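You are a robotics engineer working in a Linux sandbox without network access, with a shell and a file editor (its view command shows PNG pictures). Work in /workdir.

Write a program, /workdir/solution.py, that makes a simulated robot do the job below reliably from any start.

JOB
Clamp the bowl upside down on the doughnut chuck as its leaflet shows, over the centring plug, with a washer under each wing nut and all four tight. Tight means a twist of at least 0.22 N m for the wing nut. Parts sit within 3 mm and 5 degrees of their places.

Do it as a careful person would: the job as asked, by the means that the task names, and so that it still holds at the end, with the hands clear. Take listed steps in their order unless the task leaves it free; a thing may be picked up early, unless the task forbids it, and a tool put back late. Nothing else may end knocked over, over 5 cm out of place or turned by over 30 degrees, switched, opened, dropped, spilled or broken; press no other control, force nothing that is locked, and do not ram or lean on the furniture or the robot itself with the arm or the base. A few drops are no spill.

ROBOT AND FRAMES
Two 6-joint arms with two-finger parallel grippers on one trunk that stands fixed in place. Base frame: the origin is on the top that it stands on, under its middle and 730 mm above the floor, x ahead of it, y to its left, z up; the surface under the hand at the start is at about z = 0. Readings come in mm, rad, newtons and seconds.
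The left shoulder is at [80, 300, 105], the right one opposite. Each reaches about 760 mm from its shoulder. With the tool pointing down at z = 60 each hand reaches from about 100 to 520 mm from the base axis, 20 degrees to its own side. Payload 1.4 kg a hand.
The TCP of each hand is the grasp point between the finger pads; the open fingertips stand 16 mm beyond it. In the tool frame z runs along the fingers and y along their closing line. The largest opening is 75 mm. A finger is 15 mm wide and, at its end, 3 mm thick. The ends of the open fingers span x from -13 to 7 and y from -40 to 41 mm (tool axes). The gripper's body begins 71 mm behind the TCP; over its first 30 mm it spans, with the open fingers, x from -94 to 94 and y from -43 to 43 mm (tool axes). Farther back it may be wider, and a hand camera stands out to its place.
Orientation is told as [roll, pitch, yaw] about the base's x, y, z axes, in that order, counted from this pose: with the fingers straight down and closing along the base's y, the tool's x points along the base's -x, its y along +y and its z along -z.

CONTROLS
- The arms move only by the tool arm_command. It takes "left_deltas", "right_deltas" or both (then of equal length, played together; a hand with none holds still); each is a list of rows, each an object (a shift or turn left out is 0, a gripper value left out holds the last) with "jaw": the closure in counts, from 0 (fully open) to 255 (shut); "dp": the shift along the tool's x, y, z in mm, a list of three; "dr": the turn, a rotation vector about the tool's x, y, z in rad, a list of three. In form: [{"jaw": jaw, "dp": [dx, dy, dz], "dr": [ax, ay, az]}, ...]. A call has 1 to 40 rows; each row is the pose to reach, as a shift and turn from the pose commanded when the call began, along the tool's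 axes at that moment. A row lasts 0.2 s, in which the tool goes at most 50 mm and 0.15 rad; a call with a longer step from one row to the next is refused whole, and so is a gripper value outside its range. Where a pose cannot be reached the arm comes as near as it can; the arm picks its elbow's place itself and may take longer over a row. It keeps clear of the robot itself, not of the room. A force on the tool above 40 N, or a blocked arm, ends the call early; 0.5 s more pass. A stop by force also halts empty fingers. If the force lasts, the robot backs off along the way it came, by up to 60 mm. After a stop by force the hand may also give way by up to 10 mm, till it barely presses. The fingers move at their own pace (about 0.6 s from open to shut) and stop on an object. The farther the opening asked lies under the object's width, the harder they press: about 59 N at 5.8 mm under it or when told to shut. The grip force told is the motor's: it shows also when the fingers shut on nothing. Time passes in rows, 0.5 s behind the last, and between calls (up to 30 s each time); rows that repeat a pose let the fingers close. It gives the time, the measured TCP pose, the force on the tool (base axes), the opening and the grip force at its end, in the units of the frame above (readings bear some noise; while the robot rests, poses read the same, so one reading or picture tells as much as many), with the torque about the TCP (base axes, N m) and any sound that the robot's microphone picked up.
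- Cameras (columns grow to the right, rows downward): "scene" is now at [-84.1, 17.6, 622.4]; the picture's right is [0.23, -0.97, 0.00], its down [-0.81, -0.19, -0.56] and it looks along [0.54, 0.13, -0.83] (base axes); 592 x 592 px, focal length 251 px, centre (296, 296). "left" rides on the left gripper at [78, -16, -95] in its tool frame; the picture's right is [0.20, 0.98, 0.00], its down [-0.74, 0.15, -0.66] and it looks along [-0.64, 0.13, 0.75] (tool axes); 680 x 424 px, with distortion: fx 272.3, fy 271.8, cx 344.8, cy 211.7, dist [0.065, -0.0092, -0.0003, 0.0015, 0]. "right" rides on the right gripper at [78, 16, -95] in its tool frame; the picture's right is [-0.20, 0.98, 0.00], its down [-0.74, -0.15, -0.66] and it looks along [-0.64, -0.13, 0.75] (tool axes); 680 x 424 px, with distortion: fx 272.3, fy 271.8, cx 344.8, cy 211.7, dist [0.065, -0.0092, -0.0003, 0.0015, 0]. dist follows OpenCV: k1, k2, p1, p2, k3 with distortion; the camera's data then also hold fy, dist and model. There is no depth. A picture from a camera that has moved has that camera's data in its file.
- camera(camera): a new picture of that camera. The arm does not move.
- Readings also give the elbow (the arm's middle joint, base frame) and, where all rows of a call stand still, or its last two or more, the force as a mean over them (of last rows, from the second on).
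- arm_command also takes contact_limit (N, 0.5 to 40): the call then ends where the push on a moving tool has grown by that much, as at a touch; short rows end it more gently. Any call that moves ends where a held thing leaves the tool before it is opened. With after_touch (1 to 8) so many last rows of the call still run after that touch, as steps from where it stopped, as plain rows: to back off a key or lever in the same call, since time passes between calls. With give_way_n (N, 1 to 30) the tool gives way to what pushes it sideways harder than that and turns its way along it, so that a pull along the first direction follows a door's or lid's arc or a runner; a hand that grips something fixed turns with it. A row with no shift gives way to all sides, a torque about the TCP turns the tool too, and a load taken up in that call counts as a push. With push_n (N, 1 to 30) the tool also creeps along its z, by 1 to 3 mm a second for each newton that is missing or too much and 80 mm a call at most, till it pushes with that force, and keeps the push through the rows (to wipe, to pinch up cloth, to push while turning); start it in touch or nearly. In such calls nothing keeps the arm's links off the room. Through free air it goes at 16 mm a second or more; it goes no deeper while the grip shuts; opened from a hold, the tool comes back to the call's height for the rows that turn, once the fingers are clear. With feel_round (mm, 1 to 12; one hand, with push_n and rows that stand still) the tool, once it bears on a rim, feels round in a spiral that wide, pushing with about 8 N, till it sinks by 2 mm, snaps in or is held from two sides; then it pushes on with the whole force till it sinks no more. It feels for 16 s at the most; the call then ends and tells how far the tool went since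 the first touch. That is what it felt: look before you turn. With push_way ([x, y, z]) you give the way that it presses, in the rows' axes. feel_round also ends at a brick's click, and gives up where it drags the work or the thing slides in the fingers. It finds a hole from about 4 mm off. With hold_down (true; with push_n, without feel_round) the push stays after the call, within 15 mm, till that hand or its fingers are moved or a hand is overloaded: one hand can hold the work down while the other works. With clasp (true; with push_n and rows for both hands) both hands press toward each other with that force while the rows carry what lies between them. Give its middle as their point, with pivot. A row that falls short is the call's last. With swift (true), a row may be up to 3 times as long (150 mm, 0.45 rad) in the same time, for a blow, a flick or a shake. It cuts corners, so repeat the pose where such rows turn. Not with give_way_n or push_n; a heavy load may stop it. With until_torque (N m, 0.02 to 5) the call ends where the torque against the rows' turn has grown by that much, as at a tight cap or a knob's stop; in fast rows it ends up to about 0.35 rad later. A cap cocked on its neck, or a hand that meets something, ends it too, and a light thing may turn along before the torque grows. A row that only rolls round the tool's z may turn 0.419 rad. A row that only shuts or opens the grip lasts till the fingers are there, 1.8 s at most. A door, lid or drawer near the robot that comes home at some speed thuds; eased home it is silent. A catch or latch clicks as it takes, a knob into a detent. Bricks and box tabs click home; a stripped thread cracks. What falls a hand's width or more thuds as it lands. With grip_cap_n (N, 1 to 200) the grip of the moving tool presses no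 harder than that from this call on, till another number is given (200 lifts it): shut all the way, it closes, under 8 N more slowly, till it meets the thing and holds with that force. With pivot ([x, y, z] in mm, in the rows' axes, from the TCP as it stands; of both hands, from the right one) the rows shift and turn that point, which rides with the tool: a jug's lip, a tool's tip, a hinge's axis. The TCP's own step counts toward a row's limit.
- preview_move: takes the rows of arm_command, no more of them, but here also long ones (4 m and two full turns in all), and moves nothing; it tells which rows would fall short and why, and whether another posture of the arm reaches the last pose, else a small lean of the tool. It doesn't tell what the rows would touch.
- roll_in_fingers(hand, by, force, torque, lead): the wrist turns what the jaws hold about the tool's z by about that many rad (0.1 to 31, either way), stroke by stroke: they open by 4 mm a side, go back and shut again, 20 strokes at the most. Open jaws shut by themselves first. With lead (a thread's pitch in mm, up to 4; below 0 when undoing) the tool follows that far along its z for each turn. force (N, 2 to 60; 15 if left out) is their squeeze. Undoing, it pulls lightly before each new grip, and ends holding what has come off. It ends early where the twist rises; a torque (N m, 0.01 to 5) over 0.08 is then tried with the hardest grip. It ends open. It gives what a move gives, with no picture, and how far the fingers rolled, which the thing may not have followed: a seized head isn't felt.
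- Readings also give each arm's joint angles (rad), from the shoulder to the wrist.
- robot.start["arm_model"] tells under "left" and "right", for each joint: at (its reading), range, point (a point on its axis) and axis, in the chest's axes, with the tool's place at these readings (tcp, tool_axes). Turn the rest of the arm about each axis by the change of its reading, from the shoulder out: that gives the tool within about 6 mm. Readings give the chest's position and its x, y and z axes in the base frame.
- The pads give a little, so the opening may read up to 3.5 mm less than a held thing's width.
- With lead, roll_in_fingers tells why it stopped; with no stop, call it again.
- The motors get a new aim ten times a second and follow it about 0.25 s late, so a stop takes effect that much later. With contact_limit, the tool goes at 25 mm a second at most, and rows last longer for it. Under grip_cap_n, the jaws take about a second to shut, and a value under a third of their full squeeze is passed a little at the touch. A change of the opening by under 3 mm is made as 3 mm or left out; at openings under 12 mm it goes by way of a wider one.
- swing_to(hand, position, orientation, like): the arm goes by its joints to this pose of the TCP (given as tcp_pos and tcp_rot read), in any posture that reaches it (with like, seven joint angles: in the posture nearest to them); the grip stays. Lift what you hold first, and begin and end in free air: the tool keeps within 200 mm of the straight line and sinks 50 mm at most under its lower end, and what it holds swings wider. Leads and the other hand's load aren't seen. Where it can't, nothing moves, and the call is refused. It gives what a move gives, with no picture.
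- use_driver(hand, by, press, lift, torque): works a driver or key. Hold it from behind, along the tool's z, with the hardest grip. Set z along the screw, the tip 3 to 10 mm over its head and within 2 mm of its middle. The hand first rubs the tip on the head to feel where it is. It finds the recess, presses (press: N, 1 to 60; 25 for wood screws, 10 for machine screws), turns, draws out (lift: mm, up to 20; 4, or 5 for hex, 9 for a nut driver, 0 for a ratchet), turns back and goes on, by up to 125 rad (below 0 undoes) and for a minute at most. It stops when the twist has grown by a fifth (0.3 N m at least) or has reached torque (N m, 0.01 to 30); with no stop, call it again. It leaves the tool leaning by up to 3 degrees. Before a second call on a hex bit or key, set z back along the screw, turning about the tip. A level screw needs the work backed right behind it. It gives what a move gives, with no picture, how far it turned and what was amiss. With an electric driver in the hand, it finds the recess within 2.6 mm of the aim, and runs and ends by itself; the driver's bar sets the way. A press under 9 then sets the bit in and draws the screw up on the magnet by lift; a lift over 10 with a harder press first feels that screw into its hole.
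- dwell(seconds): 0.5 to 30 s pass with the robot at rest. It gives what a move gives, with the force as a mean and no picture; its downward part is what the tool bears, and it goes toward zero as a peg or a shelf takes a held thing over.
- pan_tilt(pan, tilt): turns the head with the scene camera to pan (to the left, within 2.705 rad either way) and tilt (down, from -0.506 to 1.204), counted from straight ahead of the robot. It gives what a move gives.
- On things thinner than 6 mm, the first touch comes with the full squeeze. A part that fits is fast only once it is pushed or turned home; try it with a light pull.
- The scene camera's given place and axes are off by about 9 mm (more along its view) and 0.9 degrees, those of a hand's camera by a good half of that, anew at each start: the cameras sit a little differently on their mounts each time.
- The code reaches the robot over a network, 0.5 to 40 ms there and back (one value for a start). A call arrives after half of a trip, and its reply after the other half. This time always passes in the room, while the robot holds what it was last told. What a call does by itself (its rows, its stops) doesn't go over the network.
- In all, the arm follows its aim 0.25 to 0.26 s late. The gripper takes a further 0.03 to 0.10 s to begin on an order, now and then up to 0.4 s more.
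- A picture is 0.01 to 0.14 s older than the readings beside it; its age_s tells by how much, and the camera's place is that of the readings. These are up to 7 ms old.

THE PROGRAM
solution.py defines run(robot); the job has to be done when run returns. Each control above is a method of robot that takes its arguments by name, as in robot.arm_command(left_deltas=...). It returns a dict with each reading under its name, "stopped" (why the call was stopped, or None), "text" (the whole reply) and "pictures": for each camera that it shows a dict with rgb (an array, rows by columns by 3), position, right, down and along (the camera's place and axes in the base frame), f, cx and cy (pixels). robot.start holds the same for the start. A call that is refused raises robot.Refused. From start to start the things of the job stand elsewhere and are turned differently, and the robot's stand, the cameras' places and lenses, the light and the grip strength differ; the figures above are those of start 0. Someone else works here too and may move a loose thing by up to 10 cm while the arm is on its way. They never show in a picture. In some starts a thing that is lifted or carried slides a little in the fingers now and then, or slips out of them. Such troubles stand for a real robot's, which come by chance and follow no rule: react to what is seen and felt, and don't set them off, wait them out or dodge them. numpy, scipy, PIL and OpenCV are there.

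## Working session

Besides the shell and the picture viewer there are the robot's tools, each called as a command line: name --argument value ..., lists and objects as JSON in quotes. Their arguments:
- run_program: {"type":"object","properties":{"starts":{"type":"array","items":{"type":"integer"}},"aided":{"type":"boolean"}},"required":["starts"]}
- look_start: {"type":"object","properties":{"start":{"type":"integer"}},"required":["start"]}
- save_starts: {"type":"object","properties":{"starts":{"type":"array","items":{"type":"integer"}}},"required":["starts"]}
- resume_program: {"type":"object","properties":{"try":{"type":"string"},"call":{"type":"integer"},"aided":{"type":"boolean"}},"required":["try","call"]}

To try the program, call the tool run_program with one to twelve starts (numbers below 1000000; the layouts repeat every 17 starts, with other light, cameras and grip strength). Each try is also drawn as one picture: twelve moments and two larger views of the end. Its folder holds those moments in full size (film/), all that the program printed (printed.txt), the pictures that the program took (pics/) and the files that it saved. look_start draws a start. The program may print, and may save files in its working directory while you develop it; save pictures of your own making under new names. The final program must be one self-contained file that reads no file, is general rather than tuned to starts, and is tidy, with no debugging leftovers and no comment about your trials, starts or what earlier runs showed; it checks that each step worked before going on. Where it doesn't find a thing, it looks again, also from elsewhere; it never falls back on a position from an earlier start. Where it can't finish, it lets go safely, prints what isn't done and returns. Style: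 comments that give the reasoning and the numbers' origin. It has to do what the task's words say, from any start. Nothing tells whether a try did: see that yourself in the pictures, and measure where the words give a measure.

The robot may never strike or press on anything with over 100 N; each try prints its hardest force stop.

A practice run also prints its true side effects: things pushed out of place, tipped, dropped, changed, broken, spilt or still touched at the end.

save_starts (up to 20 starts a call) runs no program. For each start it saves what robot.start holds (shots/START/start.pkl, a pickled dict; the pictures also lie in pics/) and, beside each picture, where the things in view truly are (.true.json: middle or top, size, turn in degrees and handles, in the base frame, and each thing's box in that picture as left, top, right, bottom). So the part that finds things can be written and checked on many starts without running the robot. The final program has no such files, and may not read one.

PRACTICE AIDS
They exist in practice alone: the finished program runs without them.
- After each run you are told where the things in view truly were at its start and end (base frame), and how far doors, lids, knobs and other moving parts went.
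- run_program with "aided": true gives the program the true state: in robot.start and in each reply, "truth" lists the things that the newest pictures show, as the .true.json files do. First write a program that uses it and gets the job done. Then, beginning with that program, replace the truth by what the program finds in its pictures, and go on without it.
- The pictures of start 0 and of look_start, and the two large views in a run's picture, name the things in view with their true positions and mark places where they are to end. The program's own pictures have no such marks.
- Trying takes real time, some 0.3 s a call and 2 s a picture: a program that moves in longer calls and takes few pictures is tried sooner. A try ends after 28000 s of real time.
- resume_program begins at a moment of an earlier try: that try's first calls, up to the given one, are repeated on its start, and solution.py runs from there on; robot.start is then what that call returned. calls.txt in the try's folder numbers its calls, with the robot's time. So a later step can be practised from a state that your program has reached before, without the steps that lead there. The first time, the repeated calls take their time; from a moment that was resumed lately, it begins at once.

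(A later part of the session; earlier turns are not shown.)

View /workdir/runs/002_start3/pics/000_right.png

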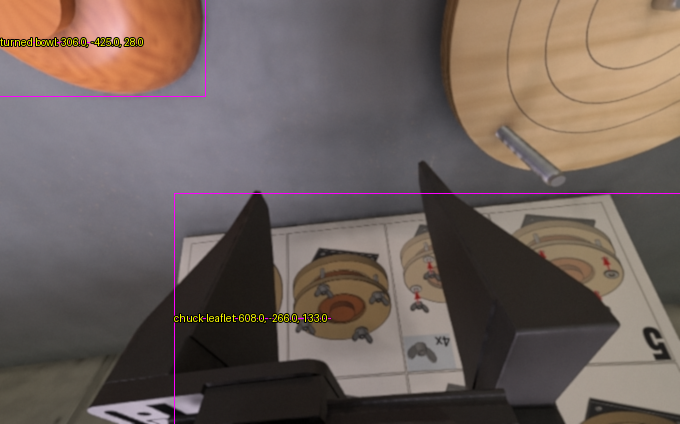

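View /workdir/runs/002_start3/pics/000_left.png

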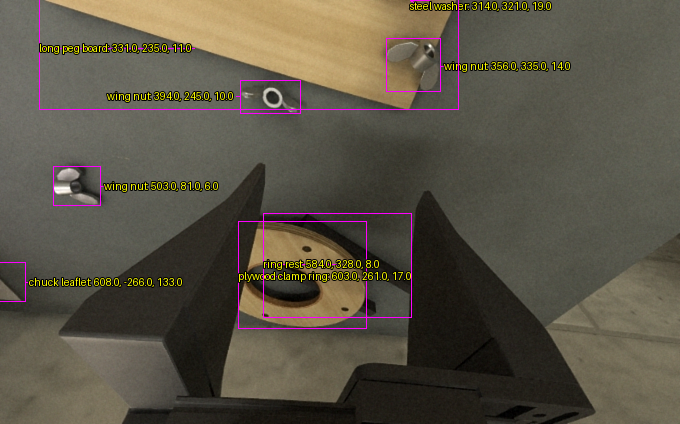

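```bash
cd /workdir; cat > solution.py <<'EOF'
import os, sys
import numpy as np
from scipy.spatial.transform import Rotation as Rot
R0=np.diag([-1.,1,-1])
def R_of(rpy): return Rot.from_euler('xyz',rpy).as_matrix()@R0
def run(robot):
    print(os.getcwd(), os.path.exists('/workdir/shots'), [a for a in dir(robot) if not a.startswith('_')])
    print(robot.start.get('truth'))
    st={'r':robot.start}
    def go(h,p,R,jaw=None):
        r=st['r']
        p0=np.array(r[h+'_tcp_pos']); Ra=R_of(r[h+'_tcp_rot'])
        dp=Ra.T@(np.array(p)-p0); dr=Rot.from_matrix(Ra.T@R).as_rotvec()
        n=int(max(np.linalg.norm(dp)/35,np.linalg.norm(dr)/0.12))+1
        rows=[{'dp':list(dp*i/n),'dr':list(dr*i/n)} for i in range(1,n+1)]
        if jaw is not None: rows[0]['jaw']=jaw
        pv=robot.preview_move(**{h+'_deltas':rows})
        print('PREVIEW',{k:v for k,v in pv.items() if k!='pictures'})
        r=robot.arm_command(**{h+'_deltas':rows})
        st['r']=r
        print('GO',p,r['text'],list(r.keys()),list(r['pictures']))
    go('right',[330,-266,260],R_of([0,-0.45,0]))
    r=robot.camera(camera='right'); print(r['text'], r.get('truth'))
    go('right',[430,-266,230],R_of([0,-0.45,0]))
    r=robot.camera(camera='right')
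    go('right',[400,-150,220],R_of([0,0.3,0]))
    r=robot.camera(camera='right')
    go('right',[250,-450,250],R_of([0,0,0]))
    r=robot.camera(camera='scene')
    go('left',[330,250,90],R_of([0,0,0]))
    r=robot.camera(camera='left')
    r=robot.pan_tilt(pan=-0.4,tilt=0.7); print(r['text'],list(r['pictures']))
    r=robot.camera(camera='scene')
EOF
```

```text
(no output)
```

run_program --starts '[3]' --aided true

```text
start 3: the program ran to its end; ended at 7 s after 17 calls; force stops 0; side effects: none; picture: runs/003_start3/film.png
truly, at the start (base frame, mm): centring plug middle [198.0, -36.0, 13.0], turned -139.0 degrees; turned bowl middle [306.0, -425.0, 28.0], turned -10.0 degrees; plywood clamp ring middle [603.0, 261.0, 17.0], turned -151.0 degrees; steel washer middle [314.0, 321.0, 19.0], turned -95.0 degrees; steel washer middle [310.0, 265.0, 19.0], turned -95.0 degrees; steel washer middle [305.0, 210.0, 19.0], turned -95.0 degrees; steel washer middle [300.0, 154.0, 19.0], turned -95.0 degrees; wing nut middle [217.0, 177.0, 6.0], turned 155.0 degrees; wing nut middle [503.0, 81.0, 6.0], turned -175.0 degrees; wing nut middle [356.0, 335.0, 14.0], turned 65.0 degrees; wing nut middle [394.0, 245.0, 10.0], turned -97.0 degrees; long peg board middle [331.0, 235.0, 11.0], turned -95.0 degrees; chuck leaflet middle [608.0, -266.0, 133.0], turned -91.0 degrees; ring rest middle [584.0, 328.0, 8.0], turned -121.0 degrees; turned spindle middle [413.0, -700.0, 21.0], turned -90.0 degrees; acorn finial middle [267.0, -686.0, 13.0], turned -90.0 degrees
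truly, at the end (base frame, mm): centring plug middle [198.0, -36.0, 13.0], turned -139.0 degrees; turned bowl middle [306.0, -425.0, 28.0], turned -10.0 degrees; plywood clamp ring middle [603.0, 261.0, 17.0], turned -151.0 degrees; steel washer middle [314.0, 321.0, 19.0], turned -95.0 degrees; steel washer middle [310.0, 265.0, 19.0], turned -95.0 degrees; steel washer middle [305.0, 210.0, 19.0], turned -95.0 degrees; steel washer middle [300.0, 154.0, 19.0], turned -95.0 degrees; wing nut middle [217.0, 177.0, 6.0], turned 155.0 degrees; wing nut middle [503.0, 81.0, 6.0], turned -175.0 degrees; wing nut middle [356.0, 335.0, 14.0], turned 65.0 degrees; wing nut middle [394.0, 245.0, 10.0], turned -97.0 degrees; long peg board middle [331.0, 235.0, 11.0], turned -95.0 degrees; chuck leaflet middle [608.0, -266.0, 133.0], turned -91.0 degrees; ring rest middle [584.0, 328.0, 8.0], turned -121.0 degrees
e': [39.0, 15.0, 20.0], 'yaw': -97.0, 'tilt': 0, 'foot_top_z': [0.0, 20.0]}, {'name': 'long peg board', 'centre': [331.0, 235.0, 11.0], 'size': [220.0, 92.0, 22.0], 'yaw': -95.0, 'tilt': 0, 'foot_top_z': [0.0, 22.0]}, {'name': 'ring rest', 'centre': [584.0, 328.0, 8.0], 'size': [170.0, 82.0, 16.0], 'yaw': -121.0, 'tilt': 0, 'foot_top_z': [0.0, 16.0]}, {'name': 'chuck leaflet', 'centre': [608.0, -266.0, 133.0], 'size': [420.0, 193.0, 265.0], 'yaw': -91.0, 'tilt': 0, 'foot_top_z': [0.0, 265.0]}]}
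GO [330, 250, 90] time_s: 6.0
left_tcp_pos: [333.7, 252.2, 87.7]
left_tcp_rot: [-0.003, 0.009, 0.0]
left_wrist_force: [6.0, 0.5, 2.3]
left_moment: [-0.04, 0.08, -0.01]
left_gripper_width: 75.0
left_finger_force: 0.0
left_joint angles: [0.147, 0.204, 0.0, 1.751, 1.196, 1.566, 0.147]
left_elbow: [133.0, 289.0, 364.1]
right_tcp_pos: [404.0, -269.6, 225.2]
right_tcp_rot: [-0.003, -0.265, -0.002]
right_wrist_force: [4.1, 1.3, 2.6]
right_moment: [0.01, -0.02, -0.02]
right_gripper_width: 75.0
right_finger_force: 0.1
right_joint angles: [0.091, 0.302, 0.0, 1.051, 1.525, 1.599, 0.089]
right_elbow: [158.0, -291.0, 357.0]
left joints allow a turn about the tool's z of: [2.269, -1.92]
chest position: [0.1, 0.0, 105.1]
chest axes: [[1.0, 0.0, 0.0], [0.0, 1.0, 0.0], [0.0, 0.0, 1.0]]
head pan, tilt: [-0.143, 1.002] ['stopped', 'text', 'time_s', 'left_tcp_pos', 'left_tcp_rot', 'left_wrist_force', 'left_moment', 'left_gripper_width', 'left_finger_force', 'left_joint angles', 'left_elbow', 'right_tcp_pos', 'right_tcp_rot', 'right_wrist_force', 'right_moment', 'right_gripper_width', 'right_finger_force', 'right_joint angles', 'right_elbow', "left joints allow a turn about the tool's z of", 'chest position', 'chest axes', 'head pan, tilt', 'truth', 'pictures'] []
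time_s: 7.3
left_tcp_pos: [332.8, 252.2, 86.9]
left_tcp_rot: [-0.003, 0.01, -0.002]
left_wrist_force: [3.7, -0.1, 0.6]
left_moment: [0.04, 0.05, -0.05]
left_gripper_width: 75.0
left_finger_force: 0.0
left_joint angles: [0.147, 0.204, 0.0, 1.754, 1.196, 1.566, 0.147]
left_elbow: [133.0, 289.0, 364.1]
right_tcp_pos: [403.9, -269.6, 225.2]
right_tcp_rot: [-0.003, -0.265, -0.002]
right_wrist_force: [3.7, -0.1, 1.7]
right_moment: [-0.02, -0.02, -0.02]
right_gripper_width: 75.0
right_finger_force: 0.1
right_joint angles: [0.091, 0.302, 0.0, 1.051, 1.525, 1.599, 0.089]
right_elbow: [158.0, -291.0, 357.0]
chest position: [0.1, 0.0, 105.1]
chest axes: [[1.0, 0.0, 0.0], [0.0, 1.0, 0.0], [0.0, 0.0, 1.0]]
head pan, tilt: [-0.401, 0.7] []
```

```bash
cd /workdir/runs/003_start3; ls -R . | head -60; cat calls.txt; cut -c1-600 printed.txt | grep -v -e "^left_" -e "^chest" -e elbow -e moment -e gripper_w -e finger_f | head -90
```

```text
.:
calls.txt
film
film.png
pics
printed.txt
solution.py

./film:
00_0s.png
01_0s.png
02_5s.png
03_5s.png
04_5s.png
05_5s.png
06_7s.png
07_7s.png
08_7s.png
09_7s.png
10_7s.png
11_7s.png

./pics:
000_left.json
000_left.png
000_right.json
000_right.png
000_scene.json
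000_scene.png
003_right.json
003_right.png
006_right.json
006_right.png
009_right.json
009_right.png
012_scene.json
012_scene.png
015_left.json
015_left.png
017_scene.json
017_scene.png
1 0.1 s preview_move
2 1.6 s arm_command
3 1.6 s camera
4 1.6 s preview_move
5 2.8 s arm_command
6 2.8 s camera
7 2.9 s preview_move
8 3.8 s arm_command
9 3.8 s camera
10 3.9 s preview_move
11 4.8 s arm_command
12 4.8 s camera
13 4.9 s preview_move
14 6.0 s arm_command
15 6.0 s camera
16 7.3 s pan_tilt
17 7.3 s camera
/workdir/runs/003_start3 True ['Refused', 'start']
[{'name': 'centring plug', 'centre': [198.0, -36.0, 13.0], 'size': [107.0, 107.0, 25.0], 'yaw': -139.0, 'tilt': 0, 'foot_top_z': [0.0, 25.0]}, {'name': 'turned bowl', 'centre': [306.0, -425.0, 28.0], 'size': [123.0, 123.0, 56.0], 'yaw': -10.0, 'tilt': 0, 'foot_top_z': [0.0, 56.0]}, {'name': 'plywood clamp ring', 'centre': [603.0, 261.0, 17.0], 'size': [190.0, 190.0, 12.0], 'yaw': -151.0, 'tilt': 7, 'foot_top_z': [-2.0, 36.0]}, {'name': 'steel washer', 'centre': [314.0, 321.0, 19.0], 'size': [23.0, 23.0, 2.0], 'yaw': -95.0, 'tilt': 0, 'foot_top_z': [18.0, 21.0]}, {'name': 'steel washer', 'centr
PREVIEW {'stopped': None, 'text': 'every row is in reach', 'every row is in reach': '', 'truth': [{'name': 'centring plug', 'centre': [198.0, -36.0, 13.0], 'size': [107.0, 107.0, 25.0], 'yaw': -139.0, 'tilt': 0, 'foot_top_z': [0.0, 25.0]}, {'name': 'turned bowl', 'centre': [306.0, -425.0, 28.0], 'size': [123.0, 123.0, 56.0], 'yaw': -10.0, 'tilt': 0, 'foot_top_z': [0.0, 56.0]}, {'name': 'plywood clamp ring', 'centre': [603.0, 261.0, 17.0], 'size': [190.0, 190.0, 12.0], 'yaw': -151.0, 'tilt': 7, 'foot_top_z': [-2.0, 36.0]}, {'name': 'steel washer', 'centre': [314.0, 321.0, 19.0], 'size': [23.0, 
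GO [330, -266, 260] time_s: 1.6
right_tcp_pos: [331.8, -263.7, 257.3]
right_tcp_rot: [0.004, -0.445, 0.002]
right_wrist_force: [-0.2, -1.8, -0.7]
right_joint angles: [0.148, -0.105, 0.0, 1.395, 1.41, 1.632, 0.133]
right joints allow a turn about the tool's z of: [1.92, -2.269]
taken [{'name': 'centring plug', 'centre': [198.0, -36.0, 13.0], 'size': [107.0, 107.0, 25.0], 'yaw': -139.0, 'tilt': 0, 'foot_top_z': [0.0, 25.0]}, {'name': 'turned bowl', 'centre': [306.0, -425.0, 28.0], 'size': [123.0, 123.0, 56.0], 'yaw': -10.0, 'tilt': 0, 'foot_top_z': [0.0, 56.0]}, {'name': 'plywood clamp ring', 'centre': [603.0, 261.0, 17.0], 'size': [190.0, 190.0, 12.0], 'yaw': -151.0, 'tilt': 7, 'foot_top_z': [-2.0, 36.0]}, {'name': 'steel washer', 'centre': [314.0, 321.0, 19.0], 'size': [23.0, 23.0, 2.0], 'yaw': -95.0, 'tilt': 0, 'foot_top_z': [18.0, 21.0]}, {'name': 'steel washer', 
PREVIEW {'stopped': None, 'text': 'every row is in reach', 'every row is in reach': '', 'truth': [{'name': 'centring plug', 'centre': [198.0, -36.0, 13.0], 'size': [107.0, 107.0, 25.0], 'yaw': -139.0, 'tilt': 0, 'foot_top_z': [0.0, 25.0]}, {'name': 'turned bowl', 'centre': [306.0, -425.0, 28.0], 'size': [123.0, 123.0, 56.0], 'yaw': -10.0, 'tilt': 0, 'foot_top_z': [0.0, 56.0]}, {'name': 'plywood clamp ring', 'centre': [603.0, 261.0, 17.0], 'size': [190.0, 190.0, 12.0], 'yaw': -151.0, 'tilt': 7, 'foot_top_z': [-2.0, 36.0]}, {'name': 'steel washer', 'centre': [314.0, 321.0, 19.0], 'size': [23.0, 
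GO [430, -266, 230] time_s: 2.8
right_tcp_pos: [425.2, -267.3, 232.4]
right_tcp_rot: [-0.005, -0.449, -0.003]
right_wrist_force: [-5.5, -0.5, -5.6]
right_joint angles: [0.099, 0.202, 0.0, 1.183, 1.311, 1.621, 0.094]
right joints allow a turn about the tool's z of: [1.92, -2.269]
PREVIEW {'stopped': None, 'text': 'right hand would fall short: row 2, 3, 4, 5, 6, 7 (row 2: joint 4 at its end (1 is at the shoulder); short by 8.0 mm and 0.052 rad; no clear posture reaches the last pose from here)', 'right hand would fall short': 'row 2, 3, 4, 5, 6, 7 (row 2: joint 4 at its end (1 is at the shoulder); short by 8.0 mm and 0.052 rad; no clear posture reaches the last pose from here)', 'truth': [{'name': 'centring plug', 'centre': [198.0, -36.0, 13.0], 'size': [107.0, 107.0, 25.0], 'yaw': -139.0, 'tilt': 0, 'foot_top_z': [0.0, 25.0]}, {'name': 'turned bowl', 'centre': [306.0, 
GO [400, -150, 220] time_s: 3.8
right_tcp_pos: [421.1, -244.8, 228.9]
right_tcp_rot: [-0.003, -0.305, 0.002]
right_wrist_force: [-6.9, -2.1, -7.1]
right_joint angles: [0.155, 0.361, 0.0, 0.956, 1.524, 1.62, 0.148]
right hand out of reach, approached as far as the arm can: row 2 (row 2: joint 4 at its end (1 is at the shoulder); short by 9.0 mm and 0.052 rad)
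right joints allow a turn about the tool's z of: [1.92, -2.269]
PREVIEW {'stopped': None, 'text': 'right hand would fall short: row 1, 2, 3, 4, 5, 6, 7, 8 (row 1: joint 4 at its end (1 is at the shoulder); short by 11.0 mm and 0.017 rad; no clear posture reaches the last pose from here; it does with the tool turned by [0.0, -0.524, 0.0] rad about the base axes)', 'right hand would fall short': 'row 1, 2, 3, 4, 5, 6, 7, 8 (row 1: joint 4 at its end (1 is at the shoulder); short by 11.0 mm and 0.017 rad; no clear posture reaches the last pose from here; it does with the tool turned by [0.0, -0.524, 0.0] rad about the base axes)', 'truth': [{'name': 'centring
GO [250, -450, 250] time_s: 4.8
right_tcp_pos: [404.0, -269.7, 225.2]
right_tcp_rot: [-0.005, -0.265, -0.002]
right_wrist_force: [4.0, 1.0, 1.7]
right_joint angles: [0.091, 0.302, 0.0, 1.051, 1.525, 1.6, 0.089]
right hand out of reach, approached as far as the arm can: row 2 (row 2: joint 4 at its end (1 is at the shoulder); short by 31.0 mm and 0.052 rad)
right joints allow a turn about the tool's z of: [1.92, -2.269]
PREVIEW {'stopped': None, 'text': 'every row is in reach', 'every row is in reach': '', 'truth': [{'name': 'centring plug', 'centre': [198.0, -36.0, 13.0], 'size': [107.0, 107.0, 25.0], 'yaw': -139.0, 'tilt': 0, 'foot_top_z': [0.0, 25.0]}, {'name': 'turned bowl', 'centre': [306.0, -425.0, 28.0], 'size': [123.0, 123.0, 56.0], 'yaw': -10.0, 'tilt': 0, 'foot_top_z': [0.0, 56.0]}, {'name': 'plywood clamp ring', 'centre': [603.0, 261.0, 17.0], 'size': [190.0, 190.0, 12.0], 'yaw': -151.0, 'tilt': 7, 'foot_top_z': [-2.0, 36.0]}, {'name': 'steel washer', 'centre': [314.0, 321.0, 19.0], 'size': [23.0, 
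GO [330, 250, 90] time_s: 6.0
right_tcp_pos: [404.0, -269.6, 225.2]
right_tcp_rot: [-0.003, -0.265, -0.002]
right_wrist_force: [4.1, 1.3, 2.6]
right_joint angles: [0.091, 0.302, 0.0, 1.051, 1.525, 1.599, 0.089]
left joints allow a turn about the tool's z of: [2.269, -1.92]
time_s: 7.3
right_tcp_pos: [403.9, -269.6, 225.2]
right_tcp_rot: [-0.003, -0.265, -0.002]
right_wrist_force: [3.7, -0.1, 1.7]
right_joint angles: [0.091, 0.302, 0.0, 1.051, 1.525, 1.599, 0.089]
head pan, tilt: [-0.401, 0.7] []
```

```bash
cd /workdir; cat > mont.py <<'EOF'
import sys,cv2,numpy as np
# usage: mont.py out cols scale rot files...   (file may be path:x0,y0,x1,y1)
out,cols,sc,rot=sys.argv[1],int(sys.argv[2]),float(sys.argv[3]),int(sys.argv[4])
ims=[]
for f in sys.argv[5:]:
    c=None
    if ':' in f: f,c=f.split(':'); c=[int(v) for v in c.split(',')]
    im=cv2.imread(f)
    if c: im=im[c[1]:c[3],c[0]:c[2]]
    if rot and 'scene' not in f: im=im[::-1,::-1]
    im=cv2.resize(np.ascontiguousarray(im),None,fx=sc,fy=sc,interpolation=cv2.INTER_CUBIC if sc>1 else cv2.INTER_AREA)
    cv2.putText(im,f.split('/')[-1][:-4],(3,12),0,0.42,(0,255,255),1)
    ims.append(im)
H=max(i.shape[0] for i in ims);W=max(i.shape[1] for i in ims)
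ims=[cv2.copyMakeBorder(i,0,H-i.shape[0],0,W-i.shape[1],0) for i in ims]
while len(ims)%cols: ims.append(np.zeros_like(ims[0]))
cv2.imwrite(out,np.vstack([np.hstack(ims[i:i+cols]) for i in range(0,len(ims),cols)]))
EOF
P=runs/003_start3/pics; python3 mont.py view/a.png 2 1.4 1 $P/003_right.png $P/006_right.png $P/009_right.png $P/015_left.png
```

```text
(no output)
```

View /workdir/view/a.png

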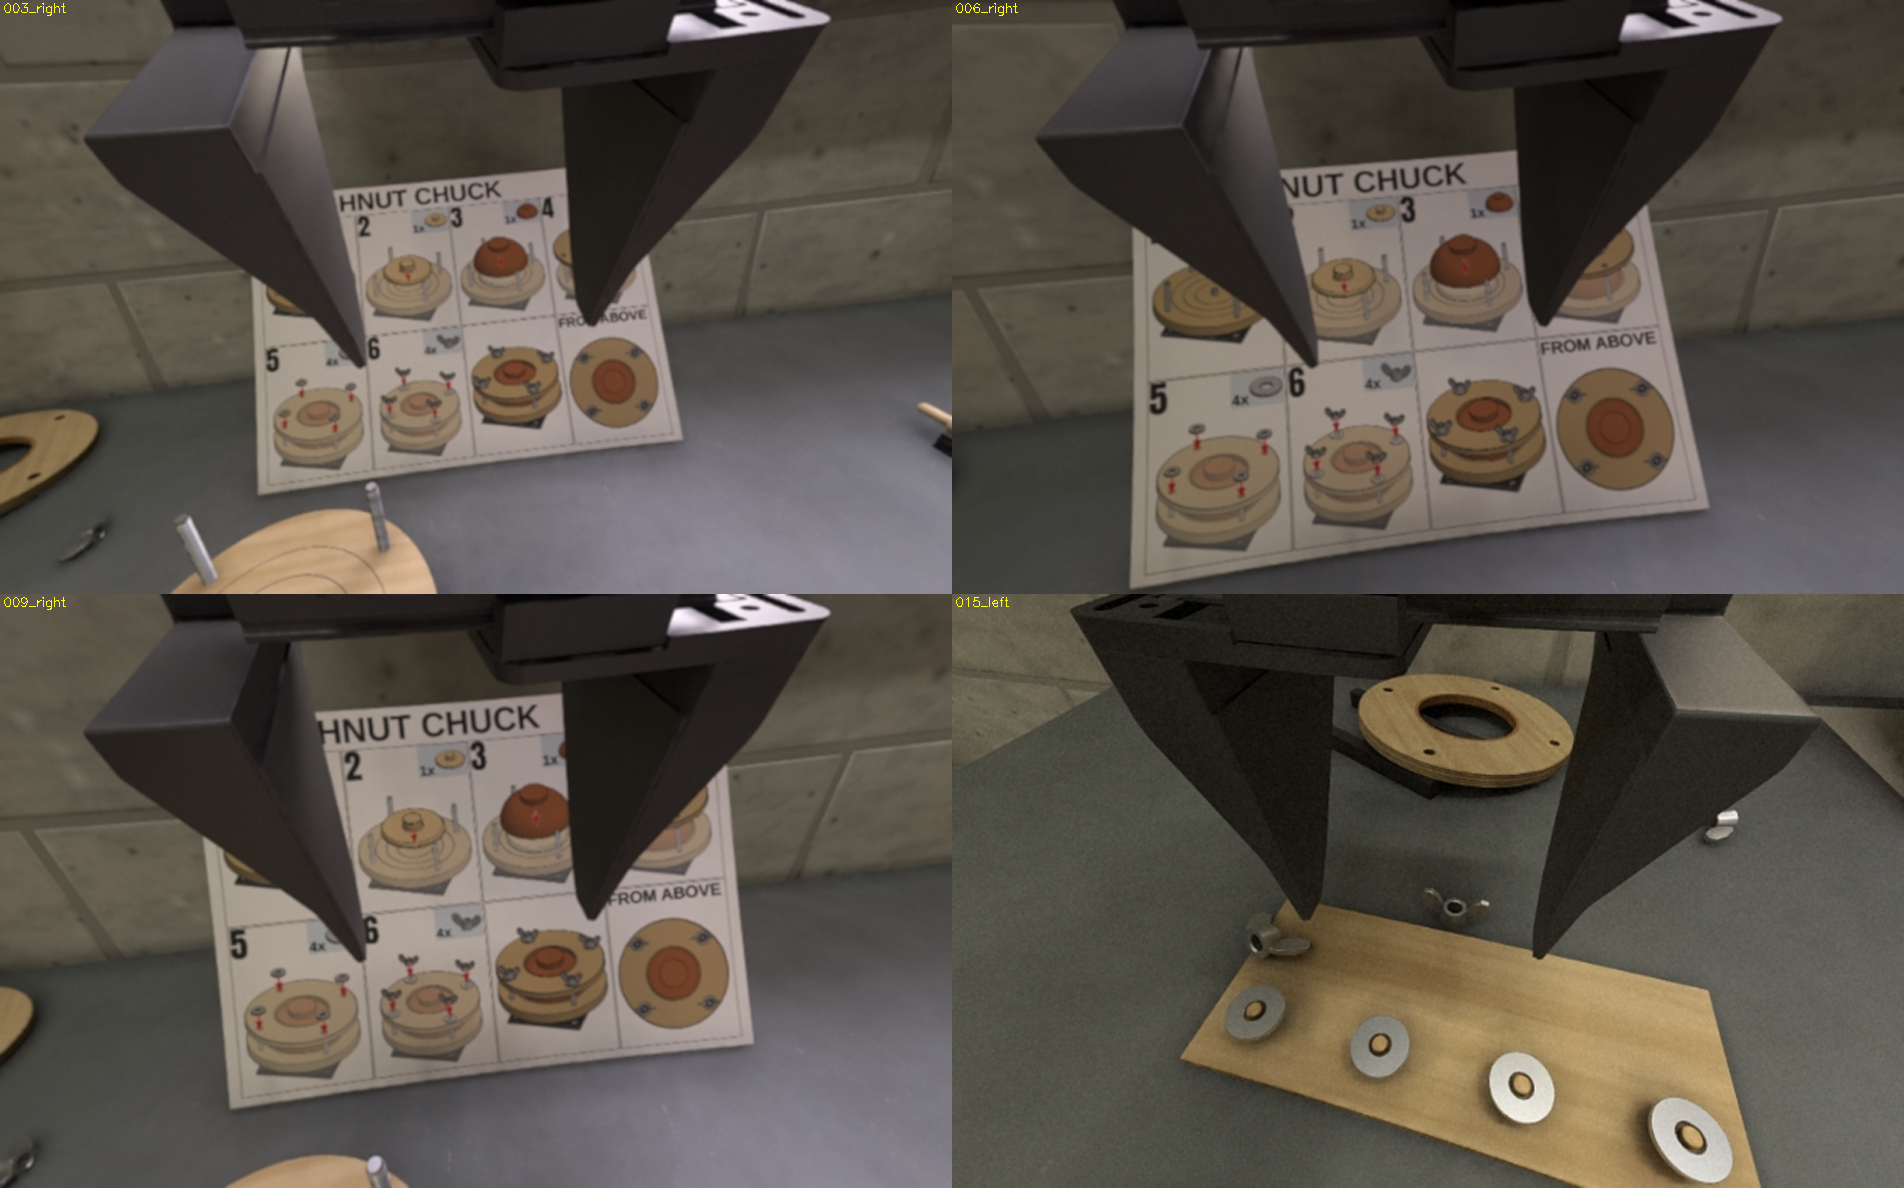

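View /workdir/runs/003_start3/film.png

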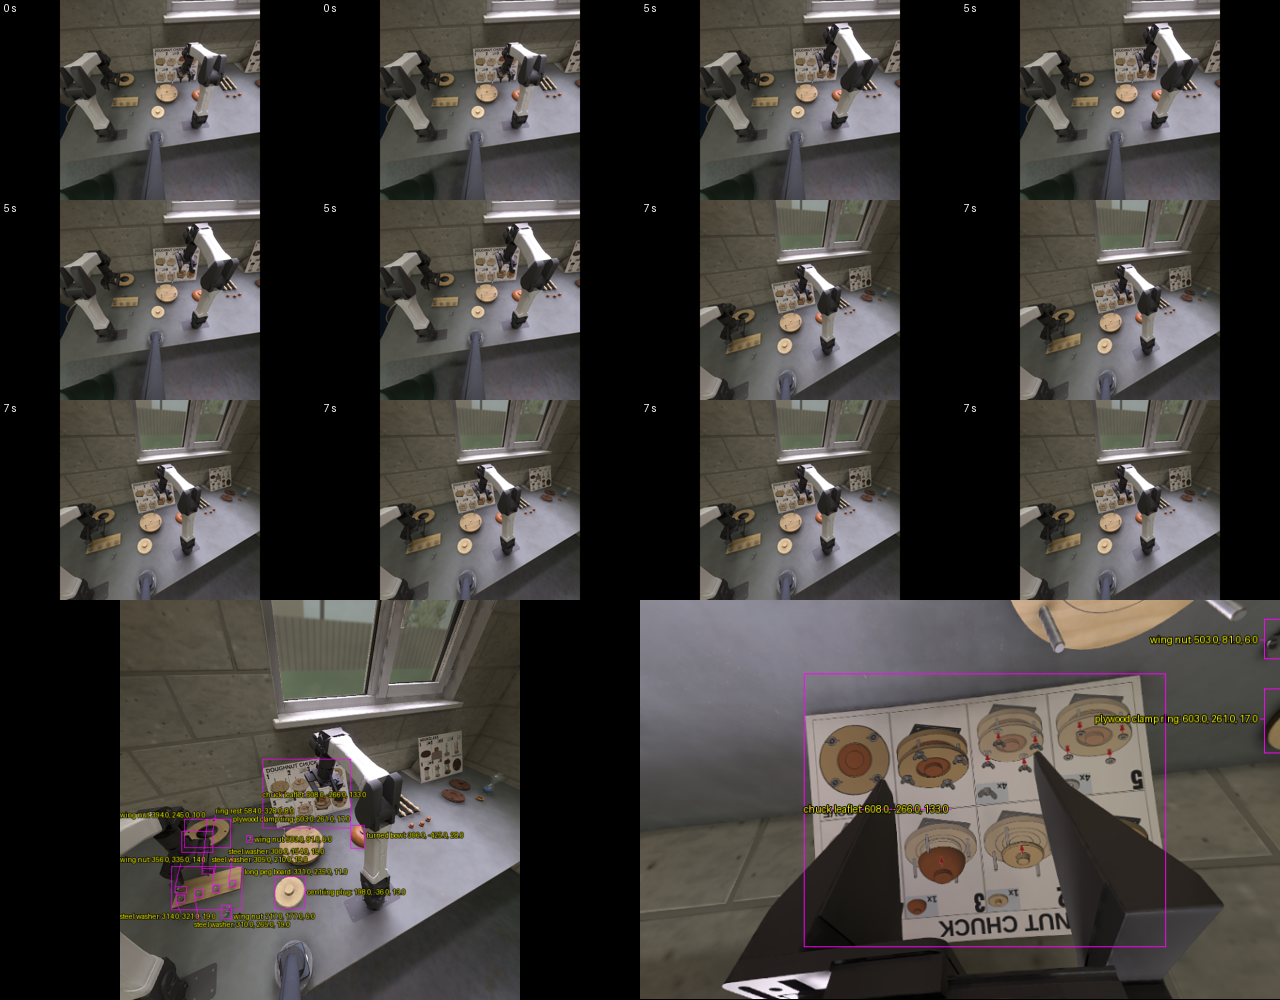

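```bash
cd /workdir
python3 -c "
import pickle,numpy as np
from scipy.spatial.transform import Rotation as Rot
np.set_printoptions(precision=2,suppress=True,linewidth=150)
for s in [0,3,8,10]:
  d=pickle.load(open(f'shots/{s}/start.pkl','rb'))
  for h in ['left','right']:
    m=d['arm_model'][h]
    P=np.array(m['point']+[m['tcp']]);A=np.array(m['axis']);T=np.array(m['tool_axes']).T
    sg=1
    ref=np.array([0,0,0,0,np.pi,0,0]);ref[5]=np.pi/2
    for j in range(7):
        if j==2: continue
        R=Rot.from_rotvec(A[j]/np.linalg.norm(A[j])*(ref[j]-m['at'][j])).as_matrix()
        P[j+1:]=(P[j+1:]-P[j])@R.T+P[j];A[j+1:]=A[j+1:]@R.T;T=R@T
    print(s,h,P.tolist().__len__(),np.round(P,1).tolist(),np.round(A,3).tolist(),np.round(T,3).tolist(),m['range'] if s==0 else '')
    p=d['pictures'][h]
    Rt=Rot.from_euler('xyz',d[h+'_tcp_rot']).as_matrix()@np.diag([-1.,1,-1])
    print('   cam',Rt.T@(p['position']-d[h+'_tcp_pos']),np.round(Rt.T@np.array([p['right'],p['down'],p['along']]).T,4).tolist(),p['f'],p['fy'],p['cx'],p['cy'],p['dist'].tolist())
"
```

```text
0 left 8 [[60.0, 300.0, -40.9], [80.0, 299.9, 0.0], [80.0, 299.9, 0.0], [80.0, 299.9, 264.1], [20.1, 300.0, 509.0], [59.6, 300.0, 435.0], [20.1, 300.0, 399.7], [-23.9, 300.0, 268.7]] [[0.0, 0.0, -1.0], [0.0, 1.0, 0.0], [0.0, 0.0, 0.0], [0.0, 1.0, 0.0], [0.0, 1.0, 0.0], [1.0, -0.0, -0.0], [0.0, -0.0, 1.0]] [[-1.0, 0.0, -0.0], [0.0, 1.0, 0.0], [0.0, -0.0, -1.0]] [[-2.58309, 3.01942], [-1.53589, 2.05949], [0.0, 0.0], [0.03491, 3.05433], [-1.53589, 1.53589], [0.03491, 3.10669], [-2.05949, 2.05949]]
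   cam [ 78.61 -16.51 -94.62] [[0.2012, -0.7391, -0.643], [0.9795, 0.1525, 0.1313], [0.0009, -0.6562, 0.7546]] 272.3 271.8 344.8 211.7 [0.065, -0.0092, -0.0003, 0.0015, 0.0]
0 right 8 [[60.0, -300.0, -40.9], [80.0, -300.0, 0.0], [80.0, -300.0, 0.0], [79.9, -299.9, 264.0], [20.0, -299.9, 509.1], [59.4, -300.0, 435.2], [20.0, -300.0, 399.9], [-24.1, -300.0, 268.9]] [[0.0, 0.0, 1.0], [0.0, 1.0, 0.0], [0.0, 0.0, 0.0], [0.0, 1.0, -0.0], [0.0, 1.0, 0.0], [-1.0, 0.0, 0.0], [-0.0, 0.0, -1.0]] [[-1.0, 0.0, -0.0], [0.0, 1.0, 0.0], [0.0, -0.0, -1.0]] [[-2.58309, 3.01942], [-1.53589, 2.05949], [0.0, 0.0], [0.03491, 3.05433], [-1.53589, 1.53589], [0.03491, 3.10669], [-2.05949, 2.05949]]
   cam [ 78.48  16.39 -94.55] [[-0.2042, -0.7383, -0.6428], [0.9789, -0.1535, -0.1345], [0.0005, -0.6567, 0.7542]] 272.3 271.8 344.8 211.7 [0.065, -0.0092, -0.0003, 0.0015, 0.0]
3 left 8 [[60.0, 300.0, -40.9], [80.0, 300.0, 0.0], [80.0, 300.0, 0.0], [80.0, 300.0, 264.1], [20.0, 300.0, 509.1], [59.5, 300.0, 435.1], [20.0, 300.0, 399.8], [-24.1, 300.1, 268.8]] [[0.0, 0.0, -1.0], [-0.0, 1.0, 0.0], [0.0, 0.0, 0.0], [-0.0, 1.0, -0.0], [-0.0, 1.0, -0.0], [1.0, 0.0, -0.0], [0.0, 0.0, 1.0]] [[-1.0, -0.0, -0.0], [-0.0, 1.0, -0.0], [0.0, -0.0, -1.0]] 
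   cam [ 79.04 -16.22 -94.44] [[0.2023, -0.7379, -0.6438], [0.9793, 0.1524, 0.133], [0.0, -0.6574, 0.7534]] 272.3 271.8 344.8 211.7 [0.065, -0.0092, -0.0003, 0.0015, 0.0]
3 right 8 [[60.0, -300.0, -40.9], [80.0, -299.9, 0.0], [80.0, -299.9, 0.0], [80.0, -300.0, 264.0], [20.0, -300.0, 509.0], [59.5, -300.0, 434.9], [20.0, -300.0, 399.6], [-23.9, -300.1, 268.7]] [[0.0, 0.0, 1.0], [-0.0, 1.0, 0.0], [0.0, 0.0, 0.0], [-0.0, 1.0, 0.0], [-0.0, 1.0, -0.0], [-1.0, -0.0, 0.0], [-0.0, -0.0, -1.0]] [[-1.0, -0.0, -0.0], [0.0, 1.0, -0.0], [0.0, -0.0, -1.0]] 
   cam [ 78.23  17.1  -94.71] [[-0.2015, -0.7385, -0.6435], [0.9796, -0.1526, -0.1317], [-0.0008, -0.6568, 0.7541]] 272.3 271.8 344.8 211.7 [0.065, -0.0092, -0.0003, 0.0015, 0.0]
8 left 8 [[60.0, 300.0, -40.9], [80.0, 300.0, -0.0], [80.0, 300.0, -0.0], [80.0, 300.0, 264.0], [20.0, 299.9, 509.0], [59.5, 300.0, 434.9], [20.1, 300.0, 399.7], [-23.9, 300.0, 268.6]] [[0.0, 0.0, -1.0], [-0.0, 1.0, 0.0], [0.0, 0.0, 0.0], [-0.0, 1.0, -0.0], [-0.0, 1.0, 0.0], [1.0, 0.0, -0.0], [0.0, -0.0, 1.0]] [[-1.0, -0.0, -0.0], [-0.0, 1.0, 0.0], [0.0, 0.0, -1.0]] 
   cam [ 77.93 -15.18 -94.93] [[0.2025, -0.739, -0.6425], [0.9793, 0.1523, 0.1335], [-0.0009, -0.6562, 0.7546]] 272.3 271.8 344.8 211.7 [0.065, -0.0092, -0.0003, 0.0015, 0.0]
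8 right 8 [[60.0, -300.0, -40.9], [80.0, -300.0, 0.0], [80.0, -300.0, 0.0], [80.0, -299.9, 264.1], [20.0, -299.9, 509.1], [59.5, -300.0, 435.1], [20.0, -300.0, 399.8], [-24.0, -300.0, 268.8]] [[0.0, 0.0, 1.0], [0.0, 1.0, 0.0], [0.0, 0.0, 0.0], [0.0, 1.0, 0.0], [0.0, 1.0, 0.0], [-1.0, 0.0, -0.0], [0.0, -0.0, -1.0]] [[-1.0, -0.0, 0.0], [-0.0, 1.0, -0.0], [-0.0, -0.0, -1.0]] 
   cam [ 77.4   16.53 -94.87] [[-0.2019, -0.7392, -0.6425], [0.9794, -0.1519, -0.1328], [0.0006, -0.6561, 0.7547]] 272.3 271.8 344.8 211.7 [0.065, -0.0092, -0.0003, 0.0015, 0.0]
10 left 8 [[60.0, 300.0, -40.9], [80.0, 300.0, -0.0], [80.0, 300.0, -0.0], [80.0, 300.0, 264.0], [19.9, 300.0, 509.0], [59.4, 300.0, 435.0], [19.9, 300.1, 399.7], [-24.1, 300.0, 268.7]] [[0.0, 0.0, -1.0], [0.0, 1.0, 0.0], [0.0, 0.0, 0.0], [0.0, 1.0, 0.0], [0.0, 1.0, 0.0], [1.0, 0.0, -0.0], [0.0, -0.0, 1.0]] [[-1.0, -0.0, -0.0], [-0.0, 1.0, 0.0], [0.0, 0.0, -1.0]] 
   cam [ 77.49 -17.17 -94.91] [[0.2029, -0.7385, -0.6432], [0.9793, 0.1524, 0.1339], [-0.0009, -0.657, 0.7539]] 272.3 271.8 344.8 211.7 [0.065, -0.0092, -0.0003, 0.0015, 0.0]
10 right 8 [[60.0, -300.0, -40.9], [80.0, -300.0, 0.0], [80.0, -300.0, 0.0], [80.0, -300.0, 264.1], [20.1, -299.9, 509.1], [59.6, -300.0, 435.1], [20.0, -300.0, 399.7], [-24.0, -300.0, 268.8]] [[0.0, 0.0, 1.0], [-0.0, 1.0, 0.0], [0.0, 0.0, 0.0], [-0.0, 1.0, 0.0], [-0.0, 1.0, 0.0], [-1.0, -0.0, 0.0], [-0.0, 0.0, -1.0]] [[-1.0, 0.0, -0.0], [0.0, 1.0, 0.0], [0.0, 0.0, -1.0]] 
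   cam [ 78.02  15.21 -94.5 ] [[-0.2011, -0.74, -0.6419], [0.9795, -0.1519, -0.1318], [0.0, -0.6553, 0.7554]] 272.3 271.8 344.8 211.7 [0.065, -0.0092, -0.0003, 0.0015, 0.0]
```

```bash
cd /workdir; cat > kin.py <<'EOF'
import numpy as np
from scipy.spatial.transform import Rotation as Rot
R0=np.diag([-1.,1,-1])
def R_of(rpy): return Rot.from_euler('xyz',rpy).as_matrix()@R0
def rx(a): c,s=np.cos(a),np.sin(a); return np.array([[1,0,0],[0,c,-s],[0,s,c]])
def ry(a): c,s=np.cos(a),np.sin(a); return np.array([[c,0,s],[0,1,0],[-s,0,c]])
def rz(a): c,s=np.cos(a),np.sin(a); return np.array([[c,-s,0],[s,c,0],[0,0,1]])
BASE={'left':np.array([60.,300,105]),'right':np.array([60.,-300,105])}
def canon(h,q):
    q=[q[0],q[1],q[3],q[4],q[5]-np.pi/2,q[6]]
    s=np.array([1,1,1,1,-1,-1.]) if h=='right' else np.array([-1,1,1,1,1,1.])
    return np.array(q)*s
def fk(h,q,frames=False):
    # canonical: q0 about +z, q4 about +x (tool down), q5 about +z (tool down)
    R=rz(q[0]); p1=BASE[h]+R@[20,0,0]
    R1=R@ry(q[1]); p2=p1+R1@[0,0,264]
    R2=R1@ry(q[2]); p3=p2+R2@[-60,0,245]
    R3=R2@ry(q[3]-np.pi); p4=p3+R3@[0,0,-74]
    R4=R3@rx(q[4]); R5=R4@rz(q[5]); p=p4+R5@[-44,0,-166.3]
    if frames: return p,R5@R0,np.array([BASE[h],p1,p2,p3,p4,p4]),np.array([[0,0,1],R[:,1],R[:,1],R[:,1],R3[:,0],R4[:,2]])
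    return p,R5@R0
LF=np.hypot(60,245);AF=np.arctan2(60,245)
def ik(h,p,R):
    W=np.array(p)-R@[44,0,166.3]-BASE[h]
    q0=np.arctan2(W[1],W[0])
    M=rz(-q0)@R@R0
    b,q4,q5=Rot.from_matrix(M).as_euler('YXZ')
    r=np.hypot(W[0],W[1])-20+74*np.sin(b); z=W[2]+74*np.cos(b)
    c=(r*r+z*z-264**2-LF**2)/(2*264*LF)
    if abs(c)>1: return None
    e=np.arccos(c)
    q1=np.arctan2(r,z)-np.arctan2(LF*np.sin(e),264+LF*c)
    q2=e+AF
    return np.array([q0,q1,q2,b+np.pi-q1-q2,q4,q5])
def limits(h):
    lo=np.array([-2.583,-1.536,0.035,-1.536,-1.536,-2.059]);hi=np.array([3.019,2.059,3.054,1.536,1.536,2.059])
    if h=='left': lo[0],hi[0]=-3.019,2.583
    return lo,hi
def margin(h,p,R):
    q=ik(h,p,R)
    if q is None: return -9
    lo,hi=limits(h); return min((q-lo).min(),(hi-q).min(),q[2]-AF-0.1)
def ray(pic,uv):
    import cv2
    K=np.array([[pic['f'],0,pic['cx']],[0,pic.get('fy',pic['f']),pic['cy']],[0,0,1]])
    n=cv2.undistortPoints(np.array(uv,float).reshape(-1,1,2),K,np.array(pic.get('dist',[0,0,0,0,0]),float)).reshape(-1,2)
    return n[:,:1]*np.array(pic['right'])+n[:,1:]*np.array(pic['down'])+np.array(pic['along'])
def onz(pic,uv,z):
    d=ray(pic,uv);o=np.array(pic['position']);return o+d*((z-o[2])/d[:,2:])
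EOF
python3 -c "
from kin import *
import pickle
np.set_printoptions(precision=1,suppress=True,linewidth=150)
px={0:(331,219),1:(948-592,228),2:(1537-1184,278),3:(316,864-592),4:(957-592,857-592),5:(1528-1184,872-592),6:(344,315),7:(951-592,277),8:(1520-1184,249),9:(366,867-592),10:(946-592,844-592),11:(1547-1184,855-592),12:(333,254),13:(928-592,254),14:(1549-1184,298),15:(345,793-592),16:(911-592,856-592)}
for s in range(17):
  d=pickle.load(open(f'shots/{s}/start.pkl','rb'))
  c=onz(d['pictures']['scene'],px[s],45)[0]
  print(s,c,'L',np.linalg.norm((c-BASE['left'])[:2]).round(),'R',np.linalg.norm((c-BASE['right'])[:2]).round())
for h in BASE:
  q=canon(h,d[h+'_joint angles']);p,R=fk(h,q);print(p,d[h+'_tcp_pos'],Rot.from_matrix(R.T@R_of(d[h+'_tcp_rot'])).magnitude(),(ik(h,p,R)-q)*1000)
d=pickle.load(open(f'shots/8/start.pkl','rb'));h='left'
q=canon(h,d[h+'_joint angles']);p,R=fk(h,q);print(q,p,d[h+'_tcp_pos'],Rot.from_matrix(R.T@R_of(d[h+'_tcp_rot'])).magnitude(),(ik(h,p,R)-q)*1000)
for z in [20,60,100,120,150,180]:
  o=[]
  for lean in [0,10,20,30,45,60,90]:
    rr=[r for r in range(0,900,5) if margin('right',[60+r,-300,z],R_of([0,-np.radians(lean),0]))>0.0]
    o.append((lean,min(rr),max(rr)) if rr else None)
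  print(z,o)
"
```

```text
0 [631.9  59.   45. ] L 621.0 R 675.0
1 [ 302.9 -286.7   45. ] L 635.0 R 243.0
2 [ 280.8 -181.5   45. ] L 530.0 R 251.0
3 [ 354.5 -133.3   45. ] L 524.0 R 338.0
4 [ 305.7 -400.8   45. ] L 743.0 R 266.0
5 [ 198.5 -387.7   45. ] L 702.0 R 164.0
6 [ 340.1 -130.8   45. ] L 514.0 R 327.0
7 [ 360.4 -146.    45. ] L 538.0 R 338.0
8 [ 363.6 -128.2   45. ] L 525.0 R 349.0
9 [ 347.9 -131.5   45. ] L 519.0 R 334.0
10 [ 370.3 -127.5   45. ] L 528.0 R 355.0
11 [ 297.5 -363.2   45. ] L 704.0 R 246.0
12 [ 336.2 -125.8   45. ] L 508.0 R 327.0
13 [ 476.6 -284.1   45. ] L 717.0 R 417.0
14 [ 300.  -378.1   45. ] L 719.0 R 252.0
15 [609.5  48.1  45. ] L 605.0 R 651.0
16 [ 300.5 -381.8   45. ] L 723.0 R 254.0
[395.8 295.7 115.2] [395.8, 295.9, 115.1] 0.001180849184023364 [ 0. -0.  0.  0.  0. -0.]
[ 397.  -296.   120.9] [397.2, -295.5, 121.0] 0.0012636885089382015 [ 0.  0.  0. -0.  0. -0.]
[ 0.9  0.   1.8  1.3  0.  -0.9] [183.7 531.  117.1] [183.4, 530.8, 116.6] 0.0026640531837966823 [ 0.  0.  0.  0.  0. -0.]
20 [(0, 0, 465), (10, 0, 505), (20, 20, 550), (30, 55, 595), (45, 125, 660), (60, 250, 715), (90, 500, 770)]
60 [(0, 5, 440), (10, 15, 490), (20, 20, 535), (30, 50, 580), (45, 105, 650), (60, 175, 705), (90, 435, 775)]
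100 [(0, 35, 410), (10, 35, 470), (20, 35, 515), (30, 50, 565), (45, 90, 635), (60, 150, 695), (90, 340, 770)]
120 [(0, 60, 390), (10, 50, 455), (20, 45, 505), (30, 50, 555), (45, 90, 625), (60, 135, 690), (90, 325, 770)]
150 [(0, 105, 345), (10, 80, 425), (20, 65, 485), (30, 50, 535), (45, 90, 610), (60, 125, 675), (90, 240, 765)]
180 [(0, 215, 230), (10, 120, 385), (20, 90, 465), (30, 65, 515), (45, 90, 590), (60, 125, 665), (90, 225, 760)]
```

```bash
cd /workdir; cat > dev.py <<'EOF'
import pickle, numpy as np
from kin import *
class Dev:
    def __init__(s,robot):
        s.robot=robot; s.r=robot.start; s.log=[]; s.n=0
        s.cmd={h:(np.array(s.r[h+'_tcp_pos']),R_of(s.r[h+'_tcp_rot'])) for h in BASE}
    def call(s,name,**k):
        r=getattr(s.robot,name)(**k); s.n+=1
        if 'left_tcp_pos' in r: s.r=r
        rec={a:b for a,b in r.items() if a!='pictures'}
        rec['pics']={c:{a:b for a,b in p.items() if a!='rgb'} for c,p in r.get('pictures',{}).items()}
        s.log.append(dict(n=s.n,name=name,args=k,r=rec,cmd=dict(s.cmd),last={a:b for a,b in s.r.items() if a not in('pictures','truth')}))
        return r
    def save(s): pickle.dump(s.log,open('log.pkl','wb'))
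    def q(s,h): return canon(h,s.r[h+'_joint angles'])
    def pose(s,h): return np.array(s.r[h+'_tcp_pos']),R_of(s.r[h+'_tcp_rot'])
    def swing(s,h,p,R):
        s.cmd[h]=(np.array(p,float),R)
        return s.call('swing_to',hand=h,position=[float(v) for v in p],orientation=[float(v) for v in Rot.from_matrix(R@R0).as_euler('xyz')])
    def path(s,h,poses,jaw=None,**k):
        r=None
        for i in range(0,len(poses),40):
            p0,Ra=s.cmd[h]
            rows=[{'dp':[float(v) for v in Ra.T@(p-p0)],'dr':[float(v) for v in Rot.from_matrix(Ra.T@R).as_rotvec()]} for p,R in poses[i:i+40]]
            if jaw is not None: rows[0]['jaw']=jaw
            s.cmd[h]=poses[i:i+40][-1]
            r=s.call('arm_command',**{h+'_deltas':rows},**k)
            if r['stopped'] or 'out of reach' in r['text']: print('!!',r['stopped'],extra(r)); break
        return r
    def line(s,h,p,R=None,jaw=None,step=35,hold=0,**k):
        p0,Ra=s.cmd[h]; R=Ra if R is None else R; p=np.array(p,float)
        dr=Rot.from_matrix(Ra.T@R).as_rotvec()
        n=int(max(np.linalg.norm(p-p0)/step,np.linalg.norm(dr)/0.12))+1
        return s.path(h,[(p0+(p-p0)*i/n,Ra@Rot.from_rotvec(dr*i/n).as_matrix()) for i in range(1,n+1)]+[(p,R)]*hold,jaw,**k)
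    def joint(s,h,q,jaw=None,hold=0,**k):
        q0=ik(h,*s.cmd[h]); n=1
        while True:
            P=[fk(h,q0+(q-q0)*i/n) for i in range(n+1)]
            if all(np.linalg.norm(a[0]-b[0])<40 and Rot.from_matrix(a[1].T@b[1]).magnitude()<0.13 for a,b in zip(P,P[1:])): break
            n+=1
        return s.path(h,P[1:]+[P[-1]]*hold,jaw,**k)
    def pic(s,c): return s.call('camera',camera=c)['pictures'][c]
def extra(r):
    return [l for l in r['text'].split('\n') if not l.startswith(('left_','right_','chest','head','time_s')) and 'joints allow' not in l]
def tool(yaw,lean,side=0): return rz(np.radians(yaw))@ry(-np.radians(lean))@rx(np.radians(side))@R0
CAMP={'left':np.array([78,-16,-95.]),'right':np.array([78,16,-95.])}
CAMR={'left':np.array([[0.2022,-0.7387,-0.643],[0.9793,0.1524,0.133],[0,-0.6566,0.7543]]),'right':np.array([[-0.2022,-0.7387,-0.643],[0.9793,-0.1524,-0.133],[0,-0.6566,0.7543]])}
EOF
cat > solution.py <<'EOF'
import sys; sys.path.insert(0,'/workdir')
from dev import *
def run(robot):
    d=Dev(robot); rng=np.random.default_rng(0)
    h='right'
    print(extra(d.swing(h,[380,-290,150],tool(0,15))))
    d.swing('left',[380,290,150],tool(0,15))
    for h,targets,N in (('right',[[355,-133,45],[355,-133,45],[290,-100,30],[330,-280,30]],26),('left',[[331,235,10],[420,200,10],[300,120,10]],0)):
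      k=0
      while k<N:
        t=np.array(targets[k%len(targets)])+rng.normal(0,15,3)*[1,1,0]
        az=np.degrees(np.arctan2(*(t-BASE[h])[1::-1]))
        R=tool(az+rng.uniform(-100,100),rng.uniform(-25,25),rng.uniform(-15,15))
        dist=rng.uniform(190,300)
        Rc=R@CAMR[h]; c=t-Rc@[0,-0.25,1]*dist/1.03
        p=c-R@CAMP[h]
        if p[2]<150 or p[0]>450 or margin(h,p,R)<0.05: continue
        q=ik(h,p,R); q0=ik(h,*d.cmd[h])
        if min(fk(h,q0+(q-q0)*u)[0][2] for u in np.linspace(0,1,9))<140 or max(fk(h,q0+(q-q0)*u)[0][0] for u in np.linspace(0,1,9))>470: continue
        d.joint(h,q); d.call('dwell',seconds=1.0); d.pic(h); k+=1
    h='right'
    d.joint(h,ik(h,[300,-300,170],tool(0,25)))
    for j in range(6):
        q0=ik(h,*d.cmd[h])
        for a in list(np.arange(1,9))+list(np.arange(7,-9,-1))+list(np.arange(-7,1)):
            q=q0.copy(); q[j]+=a*(0.005 if j<3 else 0.01); d.joint(h,q)
    d.save()
EOF
```

```text
(no output)
```

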